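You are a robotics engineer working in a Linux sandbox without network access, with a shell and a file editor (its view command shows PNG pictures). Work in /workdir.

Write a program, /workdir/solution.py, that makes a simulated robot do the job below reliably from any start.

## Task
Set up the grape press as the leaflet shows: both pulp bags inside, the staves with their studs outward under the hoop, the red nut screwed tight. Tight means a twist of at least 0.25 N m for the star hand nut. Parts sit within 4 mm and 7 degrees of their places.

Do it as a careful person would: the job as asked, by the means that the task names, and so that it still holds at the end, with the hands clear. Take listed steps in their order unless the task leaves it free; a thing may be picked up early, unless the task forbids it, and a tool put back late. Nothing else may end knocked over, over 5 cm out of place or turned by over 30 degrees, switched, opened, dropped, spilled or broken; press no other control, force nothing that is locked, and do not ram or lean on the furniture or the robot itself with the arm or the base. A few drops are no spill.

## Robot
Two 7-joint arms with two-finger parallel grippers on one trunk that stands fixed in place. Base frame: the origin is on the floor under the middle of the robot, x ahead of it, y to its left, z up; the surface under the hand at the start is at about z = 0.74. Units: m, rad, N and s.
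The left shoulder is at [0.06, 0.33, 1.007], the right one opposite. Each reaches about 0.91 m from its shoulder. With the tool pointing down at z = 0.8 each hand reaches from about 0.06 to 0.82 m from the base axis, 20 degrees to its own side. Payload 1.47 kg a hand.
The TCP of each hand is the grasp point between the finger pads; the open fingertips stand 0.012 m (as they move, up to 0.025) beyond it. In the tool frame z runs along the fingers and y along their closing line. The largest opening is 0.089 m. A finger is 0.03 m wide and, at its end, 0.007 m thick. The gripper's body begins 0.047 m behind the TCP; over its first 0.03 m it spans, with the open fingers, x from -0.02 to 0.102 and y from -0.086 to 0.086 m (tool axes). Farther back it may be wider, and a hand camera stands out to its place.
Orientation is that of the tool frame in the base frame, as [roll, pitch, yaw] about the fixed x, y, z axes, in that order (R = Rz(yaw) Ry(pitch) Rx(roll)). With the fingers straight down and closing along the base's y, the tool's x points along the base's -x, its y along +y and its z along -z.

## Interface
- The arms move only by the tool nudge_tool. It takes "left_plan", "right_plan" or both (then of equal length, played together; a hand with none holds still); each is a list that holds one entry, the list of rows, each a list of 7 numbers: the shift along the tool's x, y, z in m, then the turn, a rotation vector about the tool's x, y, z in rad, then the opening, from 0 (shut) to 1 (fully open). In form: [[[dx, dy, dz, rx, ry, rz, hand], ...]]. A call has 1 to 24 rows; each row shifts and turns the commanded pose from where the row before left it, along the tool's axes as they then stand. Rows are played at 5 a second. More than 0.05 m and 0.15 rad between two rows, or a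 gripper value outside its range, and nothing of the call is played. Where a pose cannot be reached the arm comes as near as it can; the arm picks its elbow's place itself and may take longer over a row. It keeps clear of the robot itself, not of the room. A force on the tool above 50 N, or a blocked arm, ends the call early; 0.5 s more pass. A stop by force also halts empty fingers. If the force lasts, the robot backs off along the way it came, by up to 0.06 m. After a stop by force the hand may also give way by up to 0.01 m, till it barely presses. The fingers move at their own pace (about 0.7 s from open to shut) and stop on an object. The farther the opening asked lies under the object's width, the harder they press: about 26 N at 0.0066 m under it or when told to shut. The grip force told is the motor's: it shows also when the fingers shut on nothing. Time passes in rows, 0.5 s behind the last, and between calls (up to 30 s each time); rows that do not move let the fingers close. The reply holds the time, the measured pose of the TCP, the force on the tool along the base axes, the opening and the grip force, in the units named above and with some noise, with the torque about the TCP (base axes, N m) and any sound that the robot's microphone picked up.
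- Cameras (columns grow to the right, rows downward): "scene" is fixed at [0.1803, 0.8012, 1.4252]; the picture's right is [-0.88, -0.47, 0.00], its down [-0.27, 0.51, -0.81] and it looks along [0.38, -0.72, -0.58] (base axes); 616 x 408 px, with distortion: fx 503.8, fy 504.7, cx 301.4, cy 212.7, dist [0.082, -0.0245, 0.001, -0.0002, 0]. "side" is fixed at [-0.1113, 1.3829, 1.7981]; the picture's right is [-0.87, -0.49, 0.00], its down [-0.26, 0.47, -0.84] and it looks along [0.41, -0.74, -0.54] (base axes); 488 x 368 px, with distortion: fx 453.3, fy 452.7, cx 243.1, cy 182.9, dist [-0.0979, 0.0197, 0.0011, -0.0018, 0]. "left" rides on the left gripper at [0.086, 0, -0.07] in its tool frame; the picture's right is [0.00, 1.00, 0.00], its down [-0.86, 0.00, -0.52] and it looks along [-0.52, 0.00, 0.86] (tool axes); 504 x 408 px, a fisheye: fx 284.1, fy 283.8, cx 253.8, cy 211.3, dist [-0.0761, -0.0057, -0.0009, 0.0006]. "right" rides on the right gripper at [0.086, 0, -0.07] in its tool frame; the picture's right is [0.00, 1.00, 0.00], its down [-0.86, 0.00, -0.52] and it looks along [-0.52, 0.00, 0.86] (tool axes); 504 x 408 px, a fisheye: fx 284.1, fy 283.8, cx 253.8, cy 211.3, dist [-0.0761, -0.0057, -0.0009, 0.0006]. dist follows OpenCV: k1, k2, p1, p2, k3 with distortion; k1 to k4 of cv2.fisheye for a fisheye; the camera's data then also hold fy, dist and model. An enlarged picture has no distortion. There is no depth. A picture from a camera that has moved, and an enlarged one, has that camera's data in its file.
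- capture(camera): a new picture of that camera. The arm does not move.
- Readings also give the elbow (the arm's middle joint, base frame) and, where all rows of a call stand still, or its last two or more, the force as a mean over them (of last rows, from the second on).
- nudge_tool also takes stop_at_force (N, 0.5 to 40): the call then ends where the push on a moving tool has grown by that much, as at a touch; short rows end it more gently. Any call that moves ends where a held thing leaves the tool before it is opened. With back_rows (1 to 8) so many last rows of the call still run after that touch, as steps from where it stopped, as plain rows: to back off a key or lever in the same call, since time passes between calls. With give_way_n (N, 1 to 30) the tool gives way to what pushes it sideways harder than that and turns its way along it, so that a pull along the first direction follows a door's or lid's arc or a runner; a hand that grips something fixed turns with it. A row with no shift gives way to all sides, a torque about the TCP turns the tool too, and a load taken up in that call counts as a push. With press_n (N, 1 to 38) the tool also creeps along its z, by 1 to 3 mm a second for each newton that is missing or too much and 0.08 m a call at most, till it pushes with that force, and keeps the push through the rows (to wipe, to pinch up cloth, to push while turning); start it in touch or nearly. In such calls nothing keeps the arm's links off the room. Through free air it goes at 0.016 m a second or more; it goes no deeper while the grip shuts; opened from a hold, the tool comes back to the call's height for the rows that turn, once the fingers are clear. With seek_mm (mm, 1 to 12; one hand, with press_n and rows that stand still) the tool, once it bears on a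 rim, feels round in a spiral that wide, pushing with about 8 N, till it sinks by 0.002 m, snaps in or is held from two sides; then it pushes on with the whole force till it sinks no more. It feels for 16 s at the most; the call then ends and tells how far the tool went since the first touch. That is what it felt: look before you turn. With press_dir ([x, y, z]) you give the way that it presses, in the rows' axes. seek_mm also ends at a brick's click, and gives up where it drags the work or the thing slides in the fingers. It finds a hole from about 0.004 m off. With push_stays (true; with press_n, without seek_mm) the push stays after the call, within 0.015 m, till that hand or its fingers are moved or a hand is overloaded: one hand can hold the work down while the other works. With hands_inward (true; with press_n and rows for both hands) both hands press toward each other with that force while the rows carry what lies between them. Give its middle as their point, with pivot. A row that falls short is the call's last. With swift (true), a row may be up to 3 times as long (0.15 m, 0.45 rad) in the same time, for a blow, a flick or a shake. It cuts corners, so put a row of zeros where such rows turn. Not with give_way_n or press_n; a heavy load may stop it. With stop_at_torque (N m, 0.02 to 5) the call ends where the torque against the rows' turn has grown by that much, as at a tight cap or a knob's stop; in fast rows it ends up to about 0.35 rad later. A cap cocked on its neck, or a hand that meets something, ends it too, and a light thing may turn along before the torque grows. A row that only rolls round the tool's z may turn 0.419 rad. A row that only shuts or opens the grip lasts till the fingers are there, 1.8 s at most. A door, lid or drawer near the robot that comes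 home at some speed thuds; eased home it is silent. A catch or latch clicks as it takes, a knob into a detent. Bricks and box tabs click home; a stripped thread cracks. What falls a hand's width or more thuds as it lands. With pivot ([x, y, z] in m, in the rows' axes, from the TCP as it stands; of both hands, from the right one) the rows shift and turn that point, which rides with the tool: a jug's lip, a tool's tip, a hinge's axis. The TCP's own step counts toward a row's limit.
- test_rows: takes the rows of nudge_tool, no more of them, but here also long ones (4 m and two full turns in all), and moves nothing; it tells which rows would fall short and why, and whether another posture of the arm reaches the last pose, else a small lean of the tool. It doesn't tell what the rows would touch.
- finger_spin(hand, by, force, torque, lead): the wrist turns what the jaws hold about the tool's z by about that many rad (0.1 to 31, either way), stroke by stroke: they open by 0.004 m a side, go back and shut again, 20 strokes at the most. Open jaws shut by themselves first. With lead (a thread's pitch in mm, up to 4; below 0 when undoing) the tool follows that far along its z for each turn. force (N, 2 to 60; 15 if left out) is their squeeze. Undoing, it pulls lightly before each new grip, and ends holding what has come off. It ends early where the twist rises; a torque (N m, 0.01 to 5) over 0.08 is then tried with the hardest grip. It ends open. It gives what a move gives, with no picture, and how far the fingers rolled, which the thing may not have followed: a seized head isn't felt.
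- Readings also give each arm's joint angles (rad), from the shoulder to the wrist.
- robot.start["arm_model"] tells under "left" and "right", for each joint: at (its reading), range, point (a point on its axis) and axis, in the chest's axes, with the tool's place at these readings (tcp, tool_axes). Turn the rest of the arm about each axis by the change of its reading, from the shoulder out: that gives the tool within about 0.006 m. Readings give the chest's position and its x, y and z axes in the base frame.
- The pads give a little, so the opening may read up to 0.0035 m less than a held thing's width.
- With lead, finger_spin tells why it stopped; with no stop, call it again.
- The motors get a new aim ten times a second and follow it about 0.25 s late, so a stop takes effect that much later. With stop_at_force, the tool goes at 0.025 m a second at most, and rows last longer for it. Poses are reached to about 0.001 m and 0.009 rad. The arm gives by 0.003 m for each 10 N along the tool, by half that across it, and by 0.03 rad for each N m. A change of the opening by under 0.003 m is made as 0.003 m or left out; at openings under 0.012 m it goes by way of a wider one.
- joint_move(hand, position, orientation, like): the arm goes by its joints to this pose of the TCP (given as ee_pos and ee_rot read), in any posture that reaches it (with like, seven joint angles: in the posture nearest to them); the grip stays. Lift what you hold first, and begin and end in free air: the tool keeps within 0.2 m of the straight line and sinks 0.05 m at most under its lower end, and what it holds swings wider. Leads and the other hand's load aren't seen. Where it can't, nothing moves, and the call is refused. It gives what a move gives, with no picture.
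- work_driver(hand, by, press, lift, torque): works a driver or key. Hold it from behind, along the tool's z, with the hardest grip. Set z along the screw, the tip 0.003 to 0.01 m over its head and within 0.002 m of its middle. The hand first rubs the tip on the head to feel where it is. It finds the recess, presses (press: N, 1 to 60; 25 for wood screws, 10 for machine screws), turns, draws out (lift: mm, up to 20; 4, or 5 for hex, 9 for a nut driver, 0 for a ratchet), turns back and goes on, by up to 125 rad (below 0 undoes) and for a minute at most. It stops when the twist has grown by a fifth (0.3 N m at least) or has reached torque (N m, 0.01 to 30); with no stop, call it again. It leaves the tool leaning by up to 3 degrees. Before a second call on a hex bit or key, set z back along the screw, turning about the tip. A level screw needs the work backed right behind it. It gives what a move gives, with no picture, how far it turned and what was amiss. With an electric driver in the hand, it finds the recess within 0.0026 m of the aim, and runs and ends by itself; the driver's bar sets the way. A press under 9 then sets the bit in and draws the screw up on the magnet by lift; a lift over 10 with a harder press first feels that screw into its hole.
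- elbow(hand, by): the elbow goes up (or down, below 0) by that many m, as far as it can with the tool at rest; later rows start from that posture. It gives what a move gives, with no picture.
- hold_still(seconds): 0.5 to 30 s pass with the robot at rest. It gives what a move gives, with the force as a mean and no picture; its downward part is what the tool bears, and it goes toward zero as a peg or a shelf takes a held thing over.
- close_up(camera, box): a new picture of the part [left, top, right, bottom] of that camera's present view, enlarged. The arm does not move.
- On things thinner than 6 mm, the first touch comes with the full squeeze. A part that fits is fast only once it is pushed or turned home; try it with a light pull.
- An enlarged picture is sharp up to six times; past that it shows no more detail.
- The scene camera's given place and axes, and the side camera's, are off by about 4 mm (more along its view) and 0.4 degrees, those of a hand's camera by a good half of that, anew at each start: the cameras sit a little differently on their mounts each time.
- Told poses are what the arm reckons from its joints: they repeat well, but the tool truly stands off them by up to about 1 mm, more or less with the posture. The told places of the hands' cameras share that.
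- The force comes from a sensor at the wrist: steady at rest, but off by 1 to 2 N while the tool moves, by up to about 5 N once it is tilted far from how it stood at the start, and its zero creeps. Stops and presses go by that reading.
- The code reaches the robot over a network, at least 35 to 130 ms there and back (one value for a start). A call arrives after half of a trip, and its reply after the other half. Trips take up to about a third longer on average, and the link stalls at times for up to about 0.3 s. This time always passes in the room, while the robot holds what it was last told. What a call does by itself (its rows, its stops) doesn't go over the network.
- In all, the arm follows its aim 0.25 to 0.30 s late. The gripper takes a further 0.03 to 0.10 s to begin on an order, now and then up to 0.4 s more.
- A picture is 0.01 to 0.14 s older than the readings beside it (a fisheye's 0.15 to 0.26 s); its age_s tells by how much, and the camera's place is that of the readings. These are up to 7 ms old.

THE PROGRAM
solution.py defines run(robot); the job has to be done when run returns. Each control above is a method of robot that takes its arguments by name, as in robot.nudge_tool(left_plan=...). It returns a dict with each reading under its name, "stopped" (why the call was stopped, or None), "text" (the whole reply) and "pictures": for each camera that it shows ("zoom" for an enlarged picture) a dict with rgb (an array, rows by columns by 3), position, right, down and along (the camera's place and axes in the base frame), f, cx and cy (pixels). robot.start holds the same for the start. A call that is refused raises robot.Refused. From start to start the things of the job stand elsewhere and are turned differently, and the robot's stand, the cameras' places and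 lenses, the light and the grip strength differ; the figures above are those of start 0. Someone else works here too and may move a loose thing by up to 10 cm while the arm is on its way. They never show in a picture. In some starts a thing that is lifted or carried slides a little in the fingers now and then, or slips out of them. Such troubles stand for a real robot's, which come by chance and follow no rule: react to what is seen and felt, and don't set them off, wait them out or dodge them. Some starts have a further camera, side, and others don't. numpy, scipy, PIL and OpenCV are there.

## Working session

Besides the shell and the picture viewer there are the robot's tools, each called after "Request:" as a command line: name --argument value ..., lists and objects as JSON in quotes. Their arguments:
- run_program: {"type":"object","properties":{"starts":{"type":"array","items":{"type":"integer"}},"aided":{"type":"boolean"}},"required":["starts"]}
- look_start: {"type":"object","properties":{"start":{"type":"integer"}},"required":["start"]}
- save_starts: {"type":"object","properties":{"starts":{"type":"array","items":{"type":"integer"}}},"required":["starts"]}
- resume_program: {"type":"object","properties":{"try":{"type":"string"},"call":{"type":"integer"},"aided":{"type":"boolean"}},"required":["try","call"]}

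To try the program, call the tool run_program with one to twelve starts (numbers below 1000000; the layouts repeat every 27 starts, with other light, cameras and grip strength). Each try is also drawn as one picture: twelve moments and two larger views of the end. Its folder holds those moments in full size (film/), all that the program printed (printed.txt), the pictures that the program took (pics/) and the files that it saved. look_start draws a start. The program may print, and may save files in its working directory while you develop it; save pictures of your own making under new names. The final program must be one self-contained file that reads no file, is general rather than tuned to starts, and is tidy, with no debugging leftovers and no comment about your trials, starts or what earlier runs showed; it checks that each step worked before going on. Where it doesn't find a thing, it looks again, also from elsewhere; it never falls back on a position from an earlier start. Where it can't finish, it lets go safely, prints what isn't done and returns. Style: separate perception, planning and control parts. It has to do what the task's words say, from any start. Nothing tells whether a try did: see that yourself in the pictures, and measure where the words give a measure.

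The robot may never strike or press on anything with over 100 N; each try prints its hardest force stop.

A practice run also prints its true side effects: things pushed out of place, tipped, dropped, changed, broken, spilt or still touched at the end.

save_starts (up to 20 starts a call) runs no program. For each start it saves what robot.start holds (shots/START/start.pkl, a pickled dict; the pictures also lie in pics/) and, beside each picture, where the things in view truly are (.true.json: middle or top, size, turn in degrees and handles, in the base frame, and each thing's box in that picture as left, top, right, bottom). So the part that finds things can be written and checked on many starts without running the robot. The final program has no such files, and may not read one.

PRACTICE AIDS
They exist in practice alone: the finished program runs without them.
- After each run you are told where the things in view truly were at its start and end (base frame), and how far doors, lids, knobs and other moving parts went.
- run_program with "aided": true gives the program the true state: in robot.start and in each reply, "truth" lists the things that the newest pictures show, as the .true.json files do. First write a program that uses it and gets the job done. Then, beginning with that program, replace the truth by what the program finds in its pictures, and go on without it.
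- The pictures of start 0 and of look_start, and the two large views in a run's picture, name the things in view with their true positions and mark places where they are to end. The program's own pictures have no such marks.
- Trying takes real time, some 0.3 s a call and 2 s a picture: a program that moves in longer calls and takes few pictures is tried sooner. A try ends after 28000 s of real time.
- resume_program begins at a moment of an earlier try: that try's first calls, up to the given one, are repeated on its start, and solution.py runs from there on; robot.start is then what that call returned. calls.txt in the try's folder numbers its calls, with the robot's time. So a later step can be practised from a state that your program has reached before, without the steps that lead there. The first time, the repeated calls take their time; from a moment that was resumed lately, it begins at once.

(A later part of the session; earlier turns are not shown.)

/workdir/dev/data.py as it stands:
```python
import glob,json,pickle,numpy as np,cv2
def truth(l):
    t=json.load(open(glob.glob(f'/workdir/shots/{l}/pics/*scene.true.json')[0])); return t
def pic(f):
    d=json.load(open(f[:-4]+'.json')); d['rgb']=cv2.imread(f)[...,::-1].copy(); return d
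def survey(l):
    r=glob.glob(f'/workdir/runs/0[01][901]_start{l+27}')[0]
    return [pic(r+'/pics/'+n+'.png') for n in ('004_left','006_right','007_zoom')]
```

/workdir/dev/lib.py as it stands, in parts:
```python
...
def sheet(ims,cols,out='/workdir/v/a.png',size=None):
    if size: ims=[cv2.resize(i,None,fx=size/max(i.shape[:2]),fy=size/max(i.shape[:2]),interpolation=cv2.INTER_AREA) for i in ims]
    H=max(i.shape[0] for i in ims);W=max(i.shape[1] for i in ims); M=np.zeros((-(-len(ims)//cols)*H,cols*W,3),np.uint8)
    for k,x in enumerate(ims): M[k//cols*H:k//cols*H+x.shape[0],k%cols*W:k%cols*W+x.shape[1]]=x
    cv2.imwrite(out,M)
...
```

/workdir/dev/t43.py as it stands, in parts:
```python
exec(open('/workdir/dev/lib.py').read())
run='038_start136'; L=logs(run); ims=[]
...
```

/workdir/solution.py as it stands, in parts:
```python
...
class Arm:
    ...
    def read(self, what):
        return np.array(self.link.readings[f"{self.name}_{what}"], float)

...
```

Request:
run_program --starts '[163,164,166,168,171]'

```text
start 163: the program ran to its end; ended at 876 s after 371 calls; force stops 0; side effects: none; picture: runs/039_start163/film.png
truly, at the start (base frame, m): grape press pan middle [0.596, 0.0, 0.831], turned -90.0 degrees; grape pulp bag middle [0.8, 0.333, 0.778], turned -180.0 degrees; grape pulp bag middle [0.733, 0.165, 0.779], turned -90.0 degrees; press stave middle [0.527, 0.32, 0.799], turned -90.0 degrees; press stave middle [0.527, 0.265, 0.799], turned -90.0 degrees; press stave middle [0.527, 0.21, 0.799], turned -90.0 degrees; press stave middle [0.527, 0.155, 0.799], turned -90.0 degrees; press stave middle [0.582, 0.32, 0.799], turned -90.0 degrees; press stave middle [0.582, 0.265, 0.799], turned -90.0 degrees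; press stave middle [0.582, 0.21, 0.799], turned -90.0 degrees; press stave middle [0.582, 0.155, 0.799], turned -90.0 degrees; press stave middle [0.637, 0.32, 0.799], turned -90.0 degrees; press stave middle [0.637, 0.265, 0.799], turned -90.0 degrees; press stave middle [0.637, 0.21, 0.799], turned -90.0 degrees; press stave middle [0.637, 0.155, 0.799], turned -90.0 degrees; press hoop middle [0.572, -0.24, 0.778], turned -90.0 degrees
truly, at the end (base frame, m): grape press pan middle [0.596, 0.0, 0.831], turned -90.0 degrees; grape pulp bag middle [0.576, -0.001, 0.805], turned 90.0 degrees; grape pulp bag middle [0.635, 0.0, 0.805], turned -91.0 degrees; press stave middle [0.661, 0.033, 0.825], turned 120.0 degrees; press stave middle [0.637, 0.055, 0.825], turned 150.0 degrees; press stave middle [0.638, -0.055, 0.825], turned 30.0 degrees; press stave middle [0.662, -0.032, 0.825], turned 60.0 degrees; press stave middle [0.606, 0.064, 0.825], turned -180.0 degrees; press stave middle [0.67, 0.0, 0.825], turned 90.0 degrees; press stave middle [0.551, 0.033, 0.825], turned -120.0 degrees; press stave middle [0.606, -0.063, 0.825], turned 0.0 degrees; press stave middle [0.574, 0.055, 0.825], turned -150.0 degrees; press stave middle [0.574, -0.055, 0.825], turned -30.0 degrees; press stave middle [0.551, -0.031, 0.825], turned -60.0 degrees; press stave middle [0.542, 0.0, 0.825], turned -90.0 degrees; press hoop middle [0.605, -0.001, 0.862], turned -90.0 degrees
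The press is set up.

start 164: the program ran to its end; ended at 955 s after 403 calls; force stops 0; side effects: none; picture: runs/039_start164/film.png
truly, at the start (base frame, m): grape press pan middle [0.645, -0.07, 0.831], turned -90.0 degrees; grape pulp bag middle [0.77, 0.25, 0.779], turned -56.0 degrees; grape pulp bag middle [0.803, -0.012, 0.779], turned -81.0 degrees; press stave middle [0.576, 0.25, 0.799], turned -90.0 degrees; press stave middle [0.576, 0.195, 0.799], turned -90.0 degrees; press stave middle [0.576, 0.14, 0.799], turned -90.0 degrees; press stave middle [0.576, 0.085, 0.799], turned -90.0 degrees; press stave middle [0.631, 0.25, 0.799], turned -90.0 degrees; press stave middle [0.631, 0.195, 0.799], turned -90.0 degrees; press stave middle [0.631, 0.14, 0.799], turned -90.0 degrees; press stave middle [0.631, 0.085, 0.799], turned -90.0 degrees; press stave middle [0.686, 0.25, 0.799], turned -90.0 degrees; press stave middle [0.686, 0.195, 0.799], turned -90.0 degrees; press stave middle [0.686, 0.14, 0.799], turned -90.0 degrees; press stave middle [0.686, 0.085, 0.799], turned -90.0 degrees; press hoop middle [0.62, -0.31, 0.778], turned -90.0 degrees
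truly, at the end (base frame, m): grape press pan middle [0.644, -0.07, 0.831], turned -90.0 degrees; grape pulp bag middle [0.685, -0.072, 0.805], turned -90.0 degrees; grape pulp bag middle [0.625, -0.07, 0.805], turned 91.0 degrees; press stave middle [0.687, -0.015, 0.825], turned 149.0 degrees; press stave middle [0.654, -0.133, 0.825], turned 0.0 degrees; press stave middle [0.71, -0.102, 0.825], turned 60.0 degrees; press stave middle [0.719, -0.07, 0.825], turned 90.0 degrees; press stave middle [0.654, -0.007, 0.825], turned 180.0 degrees; press stave middle [0.71, -0.038, 0.825], turned 120.0 degrees; press stave middle [0.6, -0.038, 0.825], turned -120.0 degrees; press stave middle [0.687, -0.125, 0.825], turned 30.0 degrees; press stave middle [0.622, -0.015, 0.825], turned -150.0 degrees; press stave middle [0.623, -0.125, 0.825], turned -30.0 degrees; press stave middle [0.599, -0.102, 0.825], turned -60.0 degrees; press stave middle [0.591, -0.07, 0.825], turned -90.0 degrees; press hoop middle [0.653, -0.071, 0.862], turned -90.0 degrees
Setback: the bag slips out of the fingers.
The press is set up.

start 166: the program ran to its end; ended at 930 s after 396 calls; force stops 0; side effects: none; picture: runs/039_start166/film.png
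truly, at the start (base frame, m): grape press pan middle [0.645, -0.07, 0.831], turned -90.0 degrees; grape pulp bag middle [0.83, 0.236, 0.779], turned 136.0 degrees; grape pulp bag middle [0.782, 0.095, 0.779], turned -90.0 degrees; press stave middle [0.576, 0.25, 0.799], turned -90.0 degrees; press stave middle [0.576, 0.195, 0.799], turned -90.0 degrees; press stave middle [0.576, 0.14, 0.799], turned -90.0 degrees; press stave middle [0.576, 0.085, 0.799], turned -90.0 degrees; press stave middle [0.631, 0.25, 0.799], turned -90.0 degrees; press stave middle [0.631, 0.195, 0.799], turned -90.0 degrees; press stave middle [0.631, 0.14, 0.799], turned -90.0 degrees; press stave middle [0.631, 0.085, 0.799], turned -90.0 degrees; press stave middle [0.686, 0.25, 0.799], turned -90.0 degrees; press stave middle [0.686, 0.195, 0.799], turned -90.0 degrees; press stave middle [0.686, 0.14, 0.799], turned -90.0 degrees; press stave middle [0.686, 0.085, 0.799], turned -90.0 degrees; press hoop middle [0.62, -0.31, 0.778], turned -90.0 degrees
truly, at the end (base frame, m): grape press pan middle [0.645, -0.07, 0.831], turned -90.0 degrees; grape pulp bag middle [0.625, -0.072, 0.805], turned 91.0 degrees; grape pulp bag middle [0.684, -0.072, 0.805], turned -90.0 degrees; press stave middle [0.687, -0.015, 0.825], turned 150.0 degrees; press stave middle [0.655, -0.133, 0.825], turned 0.0 degrees; press stave middle [0.71, -0.102, 0.825], turned 60.0 degrees; press stave middle [0.719, -0.07, 0.825], turned 90.0 degrees; press stave middle [0.655, -0.006, 0.825], turned 180.0 degrees; press stave middle [0.71, -0.038, 0.825], turned 120.0 degrees; press stave middle [0.6, -0.038, 0.825], turned -120.0 degrees; press stave middle [0.687, -0.125, 0.825], turned 30.0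 degrees; press stave middle [0.623, -0.015, 0.825], turned -150.0 degrees; press stave middle [0.623, -0.126, 0.825], turned -30.0 degrees; press stave middle [0.6, -0.101, 0.825], turned -60.0 degrees; press stave middle [0.591, -0.069, 0.825], turned -90.0 degrees; press hoop middle [0.653, -0.07, 0.862], turned -90.0 degrees
The press is set up.

start 168: the program ran to its end; ended at 903 s after 377 calls; force stops 0; side effects: none; picture: runs/039_start168/film.png
truly, at the start (base frame, m): grape press pan middle [0.645, -0.07, 0.831], turned -90.0 degrees; grape pulp bag middle [0.811, 0.282, 0.779], turned -83.0 degrees; grape pulp bag middle [0.786, 0.129, 0.779], turned 2.0 degrees; press stave middle [0.576, 0.25, 0.799], turned -90.0 degrees; press stave middle [0.576, 0.195, 0.799], turned -90.0 degrees; press stave middle [0.576, 0.14, 0.799], turned -90.0 degrees; press stave middle [0.576, 0.085, 0.799], turned -90.0 degrees; press stave middle [0.631, 0.25, 0.799], turned -90.0 degrees; press stave middle [0.631, 0.195, 0.799], turned -90.0 degrees; press stave middle [0.631, 0.14, 0.799], turned -90.0 degrees; press stave middle [0.631, 0.085, 0.799], turned -90.0 degrees; press stave middle [0.686, 0.25, 0.799], turned -90.0 degrees; press stave middle [0.686, 0.195, 0.799], turned -90.0 degrees; press stave middle [0.686, 0.14, 0.799], turned -90.0 degrees; press stave middle [0.686, 0.085, 0.799], turned -90.0 degrees; press hoop middle [0.62, -0.31, 0.778], turned -90.0 degrees
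truly, at the end (base frame, m): grape press pan middle [0.645, -0.07, 0.831], turned -90.0 degrees; grape pulp bag middle [0.626, -0.07, 0.805], turned 91.0 degrees; grape pulp bag middle [0.685, -0.069, 0.805], turned -90.0 degrees; press stave middle [0.687, -0.015, 0.825], turned 150.0 degrees; press stave middle [0.655, -0.133, 0.825], turned 0.0 degrees; press stave middle [0.71, -0.102, 0.825], turned 60.0 degrees; press stave middle [0.719, -0.07, 0.825], turned 90.0 degrees; press stave middle [0.654, -0.006, 0.825], turned 180.0 degrees; press stave middle [0.711, -0.039, 0.825], turned 119.0 degrees; press stave middle [0.6, -0.038, 0.825], turned -120.0 degrees; press stave middle [0.687, -0.125, 0.825], turned 30.0 degrees; press stave middle [0.622, -0.015, 0.825], turned -150.0 degrees; press stave middle [0.624, -0.125, 0.825], turned -30.0 degrees; press stave middle [0.6, -0.101, 0.825], turned -60.0 degrees; press stave middle [0.591, -0.071, 0.825], turned -90.0 degrees; press hoop middle [0.654, -0.068, 0.862], turned -90.0 degrees
The press is set up.

start 171: the program ran to its end; ended at 957 s after 387 calls; force stops 0; side effects: none; picture: runs/039_start171/film.png
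truly, at the start (base frame, m): grape press pan middle [0.645, 0.03, 0.831], turned -90.0 degrees; grape pulp bag middle [0.856, 0.334, 0.777], turned 39.0 degrees; grape pulp bag middle [0.757, 0.22, 0.779], turned -136.0 degrees; press stave middle [0.576, 0.35, 0.799], turned -90.0 degrees; press stave middle [0.576, 0.295, 0.799], turned -90.0 degrees; press stave middle [0.576, 0.24, 0.799], turned -90.0 degrees; press stave middle [0.576, 0.185, 0.799], turned -90.0 degrees; press stave middle [0.631, 0.35, 0.799], turned -90.0 degrees; press stave middle [0.631, 0.295, 0.799], turned -90.0 degrees; press stave middle [0.631, 0.24, 0.799], turned -90.0 degrees; press stave middle [0.631, 0.185, 0.799], turned -90.0 degrees; press stave middle [0.686, 0.35, 0.799], turned -90.0 degrees; press stave middle [0.686, 0.295, 0.799], turned -90.0 degrees; press stave middle [0.686, 0.24, 0.799], turned -90.0 degrees; press stave middle [0.686, 0.185, 0.799], turned -90.0 degrees; press hoop middle [0.62, -0.21, 0.778], turned -90.0 degrees
truly, at the end (base frame, m): grape press pan middle [0.645, 0.03, 0.831], turned -90.0 degrees; grape pulp bag middle [0.685, 0.03, 0.805], turned -91.0 degrees; grape pulp bag middle [0.626, 0.03, 0.805], turned 90.0 degrees; press stave middle [0.71, 0.062, 0.825], turned 120.0 degrees; press stave middle [0.687, 0.085, 0.825], turned 150.0 degrees; press stave middle [0.687, -0.025, 0.825], turned 30.0 degrees; press stave middle [0.71, -0.002, 0.825], turned 60.0 degrees; press stave middle [0.655, 0.094, 0.825], turned 180.0 degrees; press stave middle [0.719, 0.03, 0.825], turned 90.0 degrees; press stave middle [0.591, 0.03, 0.825], turned -90.0 degrees; press stave middle [0.654, -0.033, 0.825], turned 0.0 degrees; press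 stave middle [0.599, 0.061, 0.825], turned -119.0 degrees; press stave middle [0.623, 0.085, 0.825], turned -150.0 degrees; press stave middle [0.623, -0.025, 0.825], turned -30.0 degrees; press stave middle [0.6, -0.001, 0.825], turned -60.0 degrees; press hoop middle [0.654, 0.031, 0.862], turned -90.0 degrees
The press is set up.
```

```bash
cd /workdir && cmp solution.py final_039.py && cat > dev/last.py <<'E'
exec(open('/workdir/dev/lib.py').read())
ims=[]
for d in sys.argv[1:]:
    fs=sorted(glob.glob(f'{d}/pics/*_zoom.png'),key=lambda f:int(os.path.basename(f).split('_')[0]))
    i=cv2.imread(fs[-1]); cv2.putText(i,os.path.basename(d),(5,20),0,0.7,(0,255,0),2); ims.append(i)
for d in sys.argv[1:]:
    fs=sorted(glob.glob(f'{d}/film/*.png')+glob.glob(f'{d}/film/*.jpg')); i=cv2.imread(fs[-1]); h,w=i.shape[:2]
    ims.append(cv2.resize(i[h//4:h*3//4+h//10,w//3:w//3+h*6//10],(500,500),interpolation=cv2.INTER_CUBIC))
sheet(ims,len(sys.argv)-1,size=340)
E
ls runs/039_start163/film; python3 dev/last.py runs/039_*; for r in runs/039_*; do echo $r $(grep -c finger_spin $r/calls.txt) $(tail -7 $r/calls.txt | tr '\n' ';'); done
```

```text
00_0s.png
01_25s.png
02_67s.png
03_94s.png
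04_141s.png
05_182s.png
06_265s.png
07_328s.png
08_454s.png
09_563s.png
10_772s.png
11_876s.png
runs/039_start163 3 365 835.6 s finger_spin;366 869.3 s finger_spin;367 870.3 s nudge_tool;368 871.4 s hold_still;369 871.5 s close_up;370 872.4 s nudge_tool;371 876.0 s nudge_tool;
runs/039_start164 3 397 947.2 s finger_spin;398 948.2 s nudge_tool;399 949.2 s hold_still;400 949.3 s close_up;401 950.1 s nudge_tool;402 951.7 s elbow;403 955.1 s nudge_tool;
runs/039_start166 3 390 880.9 s finger_spin;391 922.0 s finger_spin;392 923.0 s nudge_tool;393 924.0 s hold_still;394 924.1 s close_up;395 925.1 s nudge_tool;396 929.5 s nudge_tool;
runs/039_start168 3 371 854.4 s finger_spin;372 895.0 s finger_spin;373 896.0 s nudge_tool;374 897.1 s hold_still;375 897.2 s close_up;376 898.1 s nudge_tool;377 902.5 s nudge_tool;
runs/039_start171 3 381 916.3 s finger_spin;382 950.1 s finger_spin;383 951.3 s nudge_tool;384 952.5 s hold_still;385 952.6 s close_up;386 956.1 s nudge_tool;387 957.1 s nudge_tool;
```

View /workdir/v/a.png

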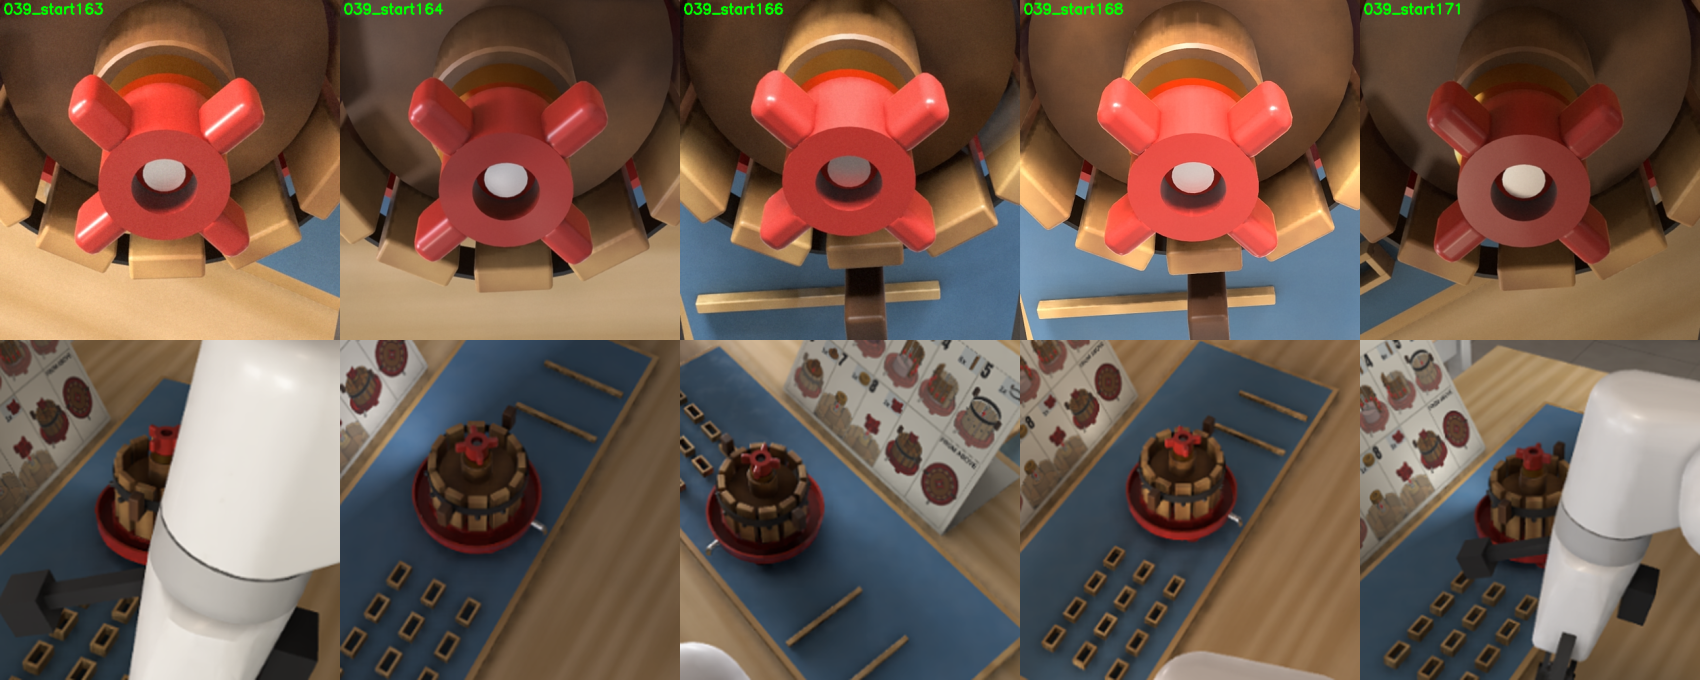

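Request:
run_program --starts '[173,176,179,183,187]'

```text
start 173: the program ran to its end; ended at 1020 s after 412 calls; force stops 0; side effects: none; picture: runs/040_start173/film.png
truly, at the start (base frame, m): grape press pan middle [0.645, -0.07, 0.831], turned -90.0 degrees; grape pulp bag middle [0.81, 0.289, 0.779], turned 39.0 degrees; grape pulp bag middle [0.76, 0.098, 0.779], turned 44.0 degrees; press stave middle [0.576, 0.25, 0.799], turned -90.0 degrees; press stave middle [0.576, 0.195, 0.799], turned -90.0 degrees; press stave middle [0.576, 0.14, 0.799], turned -90.0 degrees; press stave middle [0.576, 0.085, 0.799], turned -90.0 degrees; press stave middle [0.631, 0.25, 0.799], turned -90.0 degrees; press stave middle [0.631, 0.195, 0.799], turned -90.0 degrees; press stave middle [0.631, 0.14, 0.799], turned -90.0 degrees; press stave middle [0.631, 0.085, 0.799], turned -90.0 degrees; press stave middle [0.686, 0.25, 0.799], turned -90.0 degrees; press stave middle [0.686, 0.195, 0.799], turned -90.0 degrees; press stave middle [0.686, 0.14, 0.799], turned -90.0 degrees; press stave middle [0.686, 0.085, 0.799], turned -90.0 degrees; press hoop middle [0.62, -0.31, 0.778], turned -90.0 degrees
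truly, at the end (base frame, m): grape press pan middle [0.645, -0.07, 0.831], turned -90.0 degrees; grape pulp bag middle [0.685, -0.071, 0.805], turned -91.0 degrees; grape pulp bag middle [0.626, -0.072, 0.805], turned 90.0 degrees; press stave middle [0.71, -0.039, 0.825], turned 120.0 degrees; press stave middle [0.687, -0.015, 0.825], turned 150.0 degrees; press stave middle [0.711, -0.102, 0.825], turned 60.0 degrees; press stave middle [0.719, -0.071, 0.825], turned 90.0 degrees; press stave middle [0.655, -0.007, 0.825], turned 180.0 degrees; press stave middle [0.6, -0.038, 0.825], turned -120.0 degrees; press stave middle [0.655, -0.134, 0.825], turned 0.0 degrees; press stave middle [0.687, -0.126, 0.825], turned 30.0 degrees; press stave middle [0.623, -0.015, 0.825], turned -150.0 degrees; press stave middle [0.623, -0.126, 0.825], turned -30.0 degrees; press stave middle [0.599, -0.102, 0.825], turned -60.0 degrees; press stave middle [0.591, -0.069, 0.825], turned -90.0 degrees; press hoop middle [0.655, -0.07, 0.862], turned -90.0 degrees
Setback: the stave slips out of the fingers.
The press is set up.

start 176: the program ran to its end; ended at 887 s after 379 calls; force stops 0; side effects: none; picture: runs/040_start176/film.png
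truly, at the start (base frame, m): grape press pan middle [0.595, -0.02, 0.831], turned -90.0 degrees; grape pulp bag middle [0.753, 0.334, 0.779], turned 38.0 degrees; grape pulp bag middle [0.702, 0.151, 0.779], turned -66.0 degrees; press stave middle [0.526, 0.3, 0.799], turned -90.0 degrees; press stave middle [0.526, 0.245, 0.799], turned -90.0 degrees; press stave middle [0.526, 0.19, 0.799], turned -90.0 degrees; press stave middle [0.526, 0.135, 0.799], turned -90.0 degrees; press stave middle [0.581, 0.3, 0.799], turned -90.0 degrees; press stave middle [0.581, 0.245, 0.799], turned -90.0 degrees; press stave middle [0.581, 0.19, 0.799], turned -90.0 degrees; press stave middle [0.581, 0.135, 0.799], turned -90.0 degrees; press stave middle [0.636, 0.3, 0.799], turned -90.0 degrees; press stave middle [0.636, 0.245, 0.799], turned -90.0 degrees; press stave middle [0.636, 0.19, 0.799], turned -90.0 degrees; press stave middle [0.636, 0.135, 0.799], turned -90.0 degrees; press hoop middle [0.57, -0.26, 0.778], turned -90.0 degrees
truly, at the end (base frame, m): grape press pan middle [0.595, -0.02, 0.831], turned -90.0 degrees; grape pulp bag middle [0.575, -0.021, 0.805], turned 90.0 degrees; grape pulp bag middle [0.636, -0.021, 0.805], turned -91.0 degrees; press stave middle [0.66, 0.012, 0.825], turned 121.0 degrees; press stave middle [0.636, 0.035, 0.825], turned 151.0 degrees; press stave middle [0.637, -0.076, 0.825], turned 30.0 degrees; press stave middle [0.66, -0.052, 0.825], turned 60.0 degrees; press stave middle [0.605, 0.043, 0.825], turned 180.0 degrees; press stave middle [0.669, -0.019, 0.825], turned 90.0 degrees; press stave middle [0.55, 0.012, 0.825], turned -120.0 degrees; press stave middle [0.605, -0.084, 0.825], turned 0.0 degrees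; press stave middle [0.573, 0.035, 0.825], turned -151.0 degrees; press stave middle [0.573, -0.075, 0.825], turned -30.0 degrees; press stave middle [0.55, -0.051, 0.825], turned -60.0 degrees; press stave middle [0.541, -0.02, 0.825], turned -90.0 degrees; press hoop middle [0.604, -0.022, 0.862], turned -90.0 degrees
Setback: the plate slips out of the fingers.
Setback: the washer slips out of the fingers.
The press is set up.

start 179: the program ran to its end; ended at 1460 s after 590 calls; force stops 0; side effects: none; picture: runs/040_start179/film.png
truly, at the start (base frame, m): grape press pan middle [0.645, 0.119, 0.831], turned -90.0 degrees; grape pulp bag middle [0.722, 0.515, 0.779], turned -153.0 degrees; grape pulp bag middle [0.785, 0.341, 0.779], turned 113.0 degrees; press stave middle [0.574, 0.439, 0.799], turned -90.0 degrees; press stave middle [0.574, 0.384, 0.799], turned -90.0 degrees; press stave middle [0.575, 0.329, 0.799], turned -90.0 degrees; press stave middle [0.575, 0.274, 0.799], turned -90.0 degrees; press stave middle [0.629, 0.439, 0.799], turned -90.0 degrees; press stave middle [0.629, 0.384, 0.799], turned -90.0 degrees; press stave middle [0.63, 0.329, 0.799], turned -90.0 degrees; press stave middle [0.63, 0.274, 0.799], turned -90.0 degrees; press stave middle [0.684, 0.44, 0.799], turned -90.0 degrees; press stave middle [0.684, 0.385, 0.799], turned -90.0 degrees; press stave middle [0.685, 0.33, 0.799], turned -90.0 degrees; press stave middle [0.685, 0.275, 0.799], turned -90.0 degrees; press hoop middle [0.622, -0.121, 0.778], turned -90.0 degrees
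truly, at the end (base frame, m): grape press pan middle [0.644, 0.119, 0.831], turned -90.0 degrees; grape pulp bag middle [0.626, 0.119, 0.805], turned 88.0 degrees; grape pulp bag middle [0.684, 0.121, 0.805], turned 94.0 degrees; press stave middle [0.71, 0.152, 0.825], turned 120.0 degrees; press stave middle [0.686, 0.175, 0.825], turned 150.0 degrees; press stave middle [0.687, 0.065, 0.825], turned 30.0 degrees; press stave middle [0.71, 0.087, 0.825], turned 60.0 degrees; press stave middle [0.654, 0.183, 0.825], turned -180.0 degrees; press stave middle [0.719, 0.12, 0.825], turned 91.0 degrees; press stave middle [0.591, 0.119, 0.825], turned -90.0 degrees; press stave middle [0.655, 0.056, 0.825], turned 0.0 degrees; press stave middle [0.599, 0.151, 0.825], turned -120.0 degrees; press stave middle [0.622, 0.174, 0.825], turned -150.0 degrees; press stave middle [0.623, 0.064, 0.825], turned -30.0 degrees; press stave middle [0.6, 0.087, 0.825], turned -60.0 degrees; press hoop middle [0.656, 0.12, 0.862], turned -90.0 degrees
Setback: the bag slips out of the fingers.
Setback: the bag slips out of the fingers.
Setback: the bag slips out of the fingers.
Setback: the bag slips out of the fingers.
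Setback: the stave slips out of the fingers.
Setback: the stave slips out of the fingers.
Setback: the plate slips out of the fingers.
The press is set up.

start 183: the program ran to its end; ended at 968 s after 398 calls; force stops 0; side effects: none; picture: runs/040_start183/film.png
truly, at the start (base frame, m): grape press pan middle [0.645, -0.07, 0.831], turned -90.0 degrees; grape pulp bag middle [0.766, 0.243, 0.779], turned -9.0 degrees; grape pulp bag middle [0.805, -0.025, 0.779], turned 117.0 degrees; press stave middle [0.576, 0.25, 0.799], turned -90.0 degrees; press stave middle [0.576, 0.195, 0.799], turned -90.0 degrees; press stave middle [0.576, 0.14, 0.799], turned -90.0 degrees; press stave middle [0.576, 0.085, 0.799], turned -90.0 degrees; press stave middle [0.631, 0.25, 0.799], turned -90.0 degrees; press stave middle [0.631, 0.195, 0.799], turned -90.0 degrees; press stave middle [0.631, 0.14, 0.799], turned -90.0 degrees; press stave middle [0.631, 0.085, 0.799], turned -90.0 degrees; press stave middle [0.686, 0.25, 0.799], turned -90.0 degrees; press stave middle [0.686, 0.195, 0.799], turned -90.0 degrees; press stave middle [0.686, 0.14, 0.799], turned -90.0 degrees; press stave middle [0.686, 0.085, 0.799], turned -90.0 degrees; press hoop middle [0.62, -0.31, 0.778], turned -90.0 degrees
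truly, at the end (base frame, m): grape press pan middle [0.645, -0.07, 0.831], turned -90.0 degrees; grape pulp bag middle [0.685, -0.07, 0.805], turned -91.0 degrees; grape pulp bag middle [0.626, -0.07, 0.805], turned 91.0 degrees; press stave middle [0.687, -0.015, 0.825], turned 150.0 degrees; press stave middle [0.655, -0.134, 0.825], turned 1.0 degrees; press stave middle [0.71, -0.102, 0.825], turned 60.0 degrees; press stave middle [0.719, -0.07, 0.825], turned 90.0 degrees; press stave middle [0.655, -0.006, 0.825], turned 180.0 degrees; press stave middle [0.71, -0.038, 0.825], turned 120.0 degrees; press stave middle [0.6, -0.038, 0.825], turned -120.0 degrees; press stave middle [0.686, -0.126, 0.825], turned 30.0 degrees; press stave middle [0.622, -0.015, 0.825], turned -150.0 degrees; press stave middle [0.622, -0.125, 0.825], turned -30.0 degrees; press stave middle [0.6, -0.102, 0.825], turned -60.0 degrees; press stave middle [0.591, -0.07, 0.825], turned -90.0 degrees; press hoop middle [0.655, -0.069, 0.862], turned -90.0 degrees
Setback: the plate slips out of the fingers.
The press is set up.

start 187: the program ran to its end; ended at 939 s after 393 calls; force stops 0; side effects: none; picture: runs/040_start187/film.png
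truly, at the start (base frame, m): grape press pan middle [0.645, -0.07, 0.831], turned -90.0 degrees; grape pulp bag middle [0.736, 0.229, 0.779], turned 99.0 degrees; grape pulp bag middle [0.804, -0.044, 0.779], turned 75.0 degrees; press stave middle [0.576, 0.25, 0.799], turned -90.0 degrees; press stave middle [0.576, 0.195, 0.799], turned -90.0 degrees; press stave middle [0.576, 0.14, 0.799], turned -90.0 degrees; press stave middle [0.576, 0.085, 0.799], turned -90.0 degrees; press stave middle [0.631, 0.25, 0.799], turned -90.0 degrees; press stave middle [0.631, 0.195, 0.799], turned -90.0 degrees; press stave middle [0.631, 0.14, 0.799], turned -90.0 degrees; press stave middle [0.631, 0.085, 0.799], turned -90.0 degrees; press stave middle [0.686, 0.25, 0.799], turned -90.0 degrees; press stave middle [0.686, 0.195, 0.799], turned -90.0 degrees; press stave middle [0.686, 0.14, 0.799], turned -90.0 degrees; press stave middle [0.686, 0.085, 0.799], turned -90.0 degrees; press hoop middle [0.62, -0.31, 0.778], turned -90.0 degrees
truly, at the end (base frame, m): grape press pan middle [0.645, -0.07, 0.831], turned -90.0 degrees; grape pulp bag middle [0.624, -0.068, 0.805], turned 90.0 degrees; grape pulp bag middle [0.684, -0.07, 0.805], turned -90.0 degrees; press stave middle [0.687, -0.015, 0.825], turned 150.0 degrees; press stave middle [0.686, -0.125, 0.825], turned 30.0 degrees; press stave middle [0.71, -0.103, 0.825], turned 60.0 degrees; press stave middle [0.719, -0.07, 0.825], turned 91.0 degrees; press stave middle [0.655, -0.006, 0.825], turned 180.0 degrees; press stave middle [0.71, -0.037, 0.825], turned 120.0 degrees; press stave middle [0.6, -0.038, 0.825], turned -120.0 degrees; press stave middle [0.654, -0.133, 0.825], turned 0.0 degrees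; press stave middle [0.623, -0.015, 0.825], turned -150.0 degrees; press stave middle [0.623, -0.126, 0.825], turned -30.0 degrees; press stave middle [0.599, -0.102, 0.825], turned -60.0 degrees; press stave middle [0.591, -0.069, 0.825], turned -90.0 degrees; press hoop middle [0.654, -0.069, 0.862], turned -90.0 degrees
The press is set up.
```

```bash
cd /workdir && python3 dev/last.py runs/040_* && cp v/a.png v/b.png; ls runs/040_start179/pics | grep png | tr '\n' ' ' | cut -c1-2200; echo; ls runs/040_start179/film; grep -n "def seats" -A22 src/f_plan2.py src/b_kit.py | cut -c1-170
```

```text
000_left.png 000_right.png 000_scene.png 000_side.png 007_left.png 008_right.png 009_left.png 010_right.png 014_zoom.png 016_zoom.png 019_zoom.png 023_zoom.png 025_zoom.png 028_zoom.png 032_left.png 033_zoom.png 035_zoom.png 038_zoom.png 046_left.png 047_zoom.png 049_zoom.png 052_left.png 053_zoom.png 055_zoom.png 058_zoom.png 065_left.png 066_zoom.png 068_zoom.png 071_left.png 072_zoom.png 074_zoom.png 077_zoom.png 087_zoom.png 088_zoom.png 104_right.png 105_zoom.png 108_zoom.png 110_zoom.png 119_left.png 120_zoom.png 122_zoom.png 124_left.png 125_zoom.png 129_zoom.png 134_zoom.png 142_zoom.png 143_zoom.png 158_left.png 159_zoom.png 161_zoom.png 164_zoom.png 175_zoom.png 177_left.png 178_zoom.png 180_zoom.png 183_zoom.png 189_left.png 190_zoom.png 192_zoom.png 195_left.png 196_zoom.png 198_zoom.png 200_zoom.png 213_left.png 214_zoom.png 217_zoom.png 219_zoom.png 231_zoom.png 234_zoom.png 241_zoom.png 251_zoom.png 258_zoom.png 269_zoom.png 276_zoom.png 283_zoom.png 290_zoom.png 300_zoom.png 307_zoom.png 318_zoom.png 324_zoom.png 333_zoom.png 339_zoom.png 348_zoom.png 355_zoom.png 357_zoom.png 359_zoom.png 362_zoom.png 364_zoom.png 366_zoom.png 379_zoom.png 381_zoom.png 383_zoom.png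 394_zoom.png 396_zoom.png 398_zoom.png 401_zoom.png 403_zoom.png 405_zoom.png 421_zoom.png 423_zoom.png 425_zoom.png 427_zoom.png 433_zoom.png 442_zoom.png 448_zoom.png 459_zoom.png 464_zoom.png 471_zoom.png 476_zoom.png 486_zoom.png 492_zoom.png 502_right.png 503_zoom.png 505_zoom.png 508_zoom.png 514_zoom.png 522_zoom.png 525_right.png 526_zoom.png 528_zoom.png 531_zoom.png 535_right.png 536_zoom.png 538_zoom.png 540_zoom.png 547_right.png 548_zoom.png 550_zoom.png 552_right.png 553_zoom.png 555_zoom.png 557_zoom.png 562_zoom.png 571_zoom.png 573_right.png 574_zoom.png 576_zoom.png 579_zoom.png 584_zoom.png 591_zoom.png 593_right.png 594_zoom.png 596_zoom.png 598_zoom.png 610_left.png 611_zoom.png 613_zoom.png 615_zoom.png 625_right.png 626_zoom.png 628_zoom.png 631_zoom.png 636_zoom.png 646_zoom.png 

00_0s.png
01_47s.png
02_92s.png
03_154s.png
04_224s.png
05_322s.png
06_453s.png
07_629s.png
08_843s.png
09_1042s.png
10_1217s.png
11_1460s.png
src/f_plan2.py:227:def seats(kind, press, taken):
src/f_plan2.py-228-    """The poses in which a part is where the leaflet shows it; the nut at the top of the thread."""
src/f_plan2.py-229-    if kind == "bag":
src/f_plan2.py-230-        return [pocket_pose(press, side) for side in (0, 1)
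src/f_plan2.py-231-                if all(norm(pocket_pose(press, side)[:3, 3] - pose[:3, 3]) > 0.02 for pose in taken)]
src/f_plan2.py-232-    height = SPINDLE_TOP if kind == "nut" else seat_height(kind)
src/f_plan2.py-233-    return [press @ shift(z=height) @ spin(z=a) for a in np.arange(0, 360, 180 if kind == "hoop" else 30) * DEG]
src/f_plan2.py-234-
src/f_plan2.py-235-
src/f_plan2.py-236-def is_seated(part, press):
src/f_plan2.py-237-    errors = [inverse(seat) @ part.pose for seat in seats(part.kind, press, [])]
src/f_plan2.py-238-    return any(norm(error[:3, 3]) < 0.0035 and (tilt_of(error) if part.kind in RIMS else norm(turn_of(error))) < 5 * DEG
src/f_plan2.py-239-               for error in errors)
src/f_plan2.py-240-
src/f_plan2.py-241-
src/f_plan2.py-242-def plan_exact(part, goals, solids):
src/f_plan2.py-243-    """A way that takes a part straight to one of its goals, or None."""
src/f_plan2.py-244-    if part.kind == "stave":
src/f_plan2.py-245-        for way in stave_ways(part, goals[0]):
src/f_plan2.py-246-            grasp = fitted(part, way.grasp, solids)
src/f_plan2.py-247-            if grasp and room(look_pose(way.goal, grasp.holding), STAVE_THICKNESS, solids, (0, 0.04), UP) > 0.002:
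src/f_plan2.py-248-                return way._replace(grasp=grasp)
src/f_plan2.py-249-    elif tilt_of(part.pose) < 6 * DEG:
```

View /workdir/v/b.png

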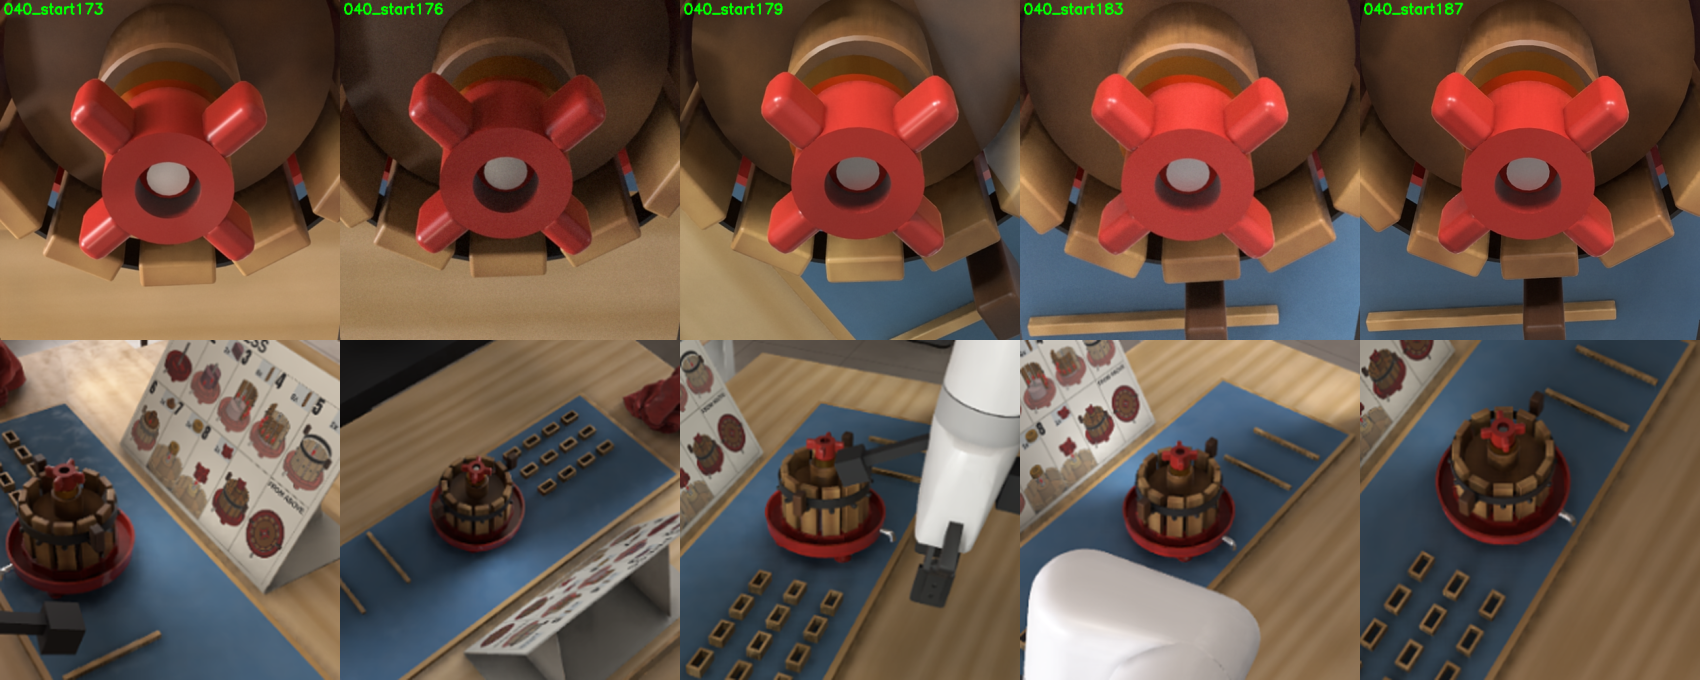

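View /workdir/runs/040_start179/film.png

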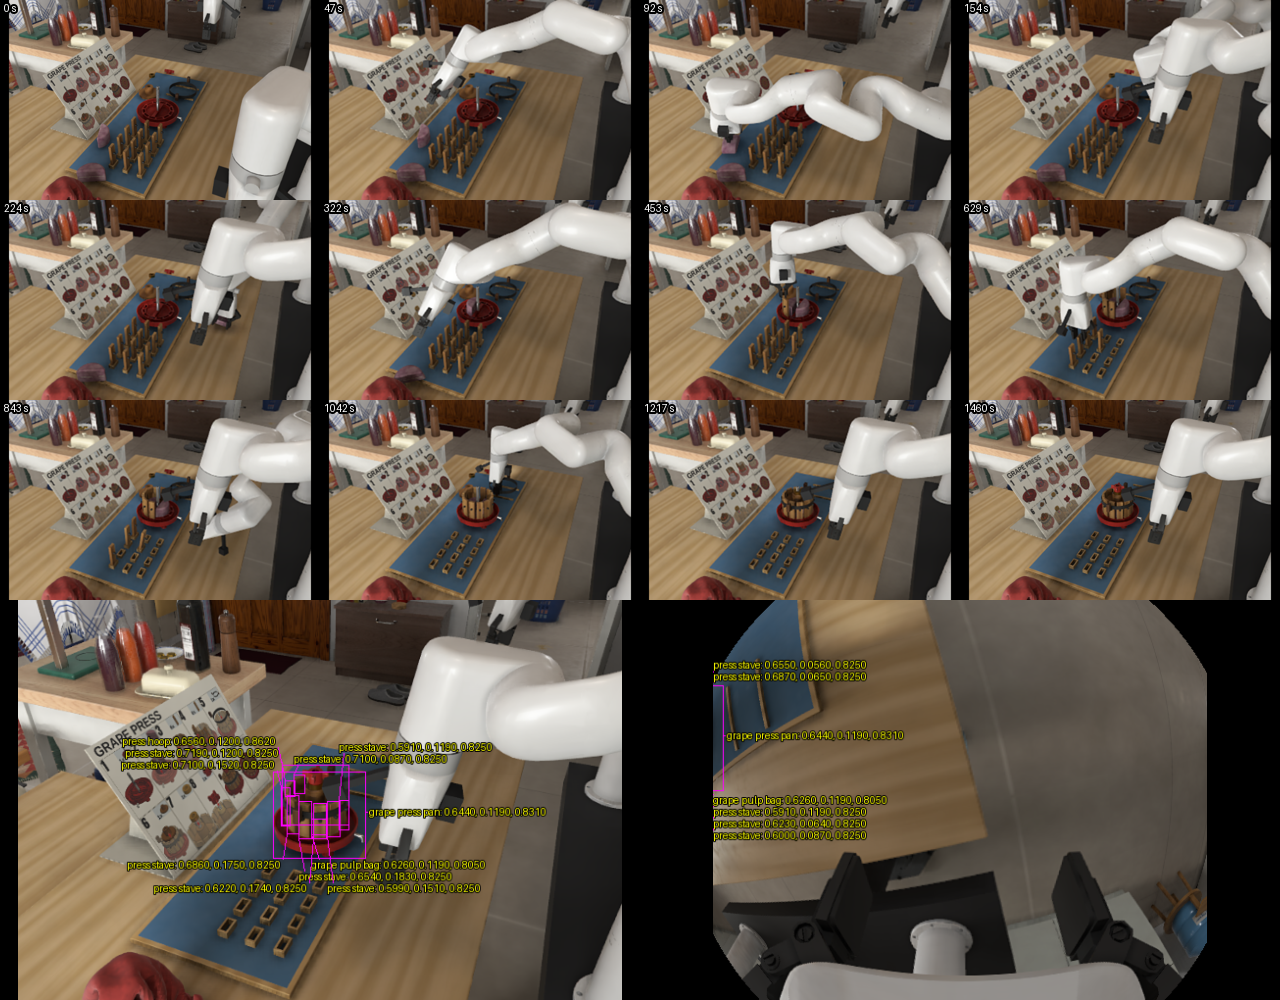

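```bash
cd /workdir && cat > dev/pick.py <<'E'
exec(open('/workdir/dev/lib.py').read())
ims=[]
for a in sys.argv[1:]:
    r,n=a.split(':'); f=glob.glob(f'/workdir/runs/{r}/pics/{int(n):03d}_*.png')[0]
    i=cv2.imread(f); cv2.putText(i,a,(5,20),0,0.7,(0,255,0),2); ims.append(i)
sheet(ims,3,size=540)
E
python3 dev/pick.py 040_start179:175 040_start179:231 040_start179:241 040_start179:514 040_start179:522 040_start179:47; sed -n 50,66p src/b_kit.py; ls runs/040_start179/pics/*.true.json 2>/dev/null | head -2; cat runs/040_start179/printed.txt | tail -3 | cut -c1-200
```

```text
def bag_corners(scale, z):
    """The outline of a bag at one height: a half round with blunt ends."""
    arc = circle(0.0484, z, 48)
    arc = arc[arc[:, 0] > 0.012] - (BAG_FROM_SPINDLE, 0, 0)
    ends = [[x, side * y, z] for side in (1, -1) for x, y in ((-0.0194, 0.0436), (-0.0154, 0.0464))]
    return np.vstack([arc, ends]) * (scale, scale, 1)


def rounded(solid, radius):
    """Points on a box with rounded edges."""
    core = np.array(list(itertools.product((1, -1), repeat=3))) * (solid.half - radius)
    ways = unit(np.array([way for way in itertools.product((0, 1), repeat=3) if any(way)], float))
    return place(solid.pose, np.vstack([corner + radius * np.sign(corner) * ways for corner in core]))


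Setback: the stave slips out of the fingers.
Setback: the plate slips out of the fingers.
The press is set up.
```

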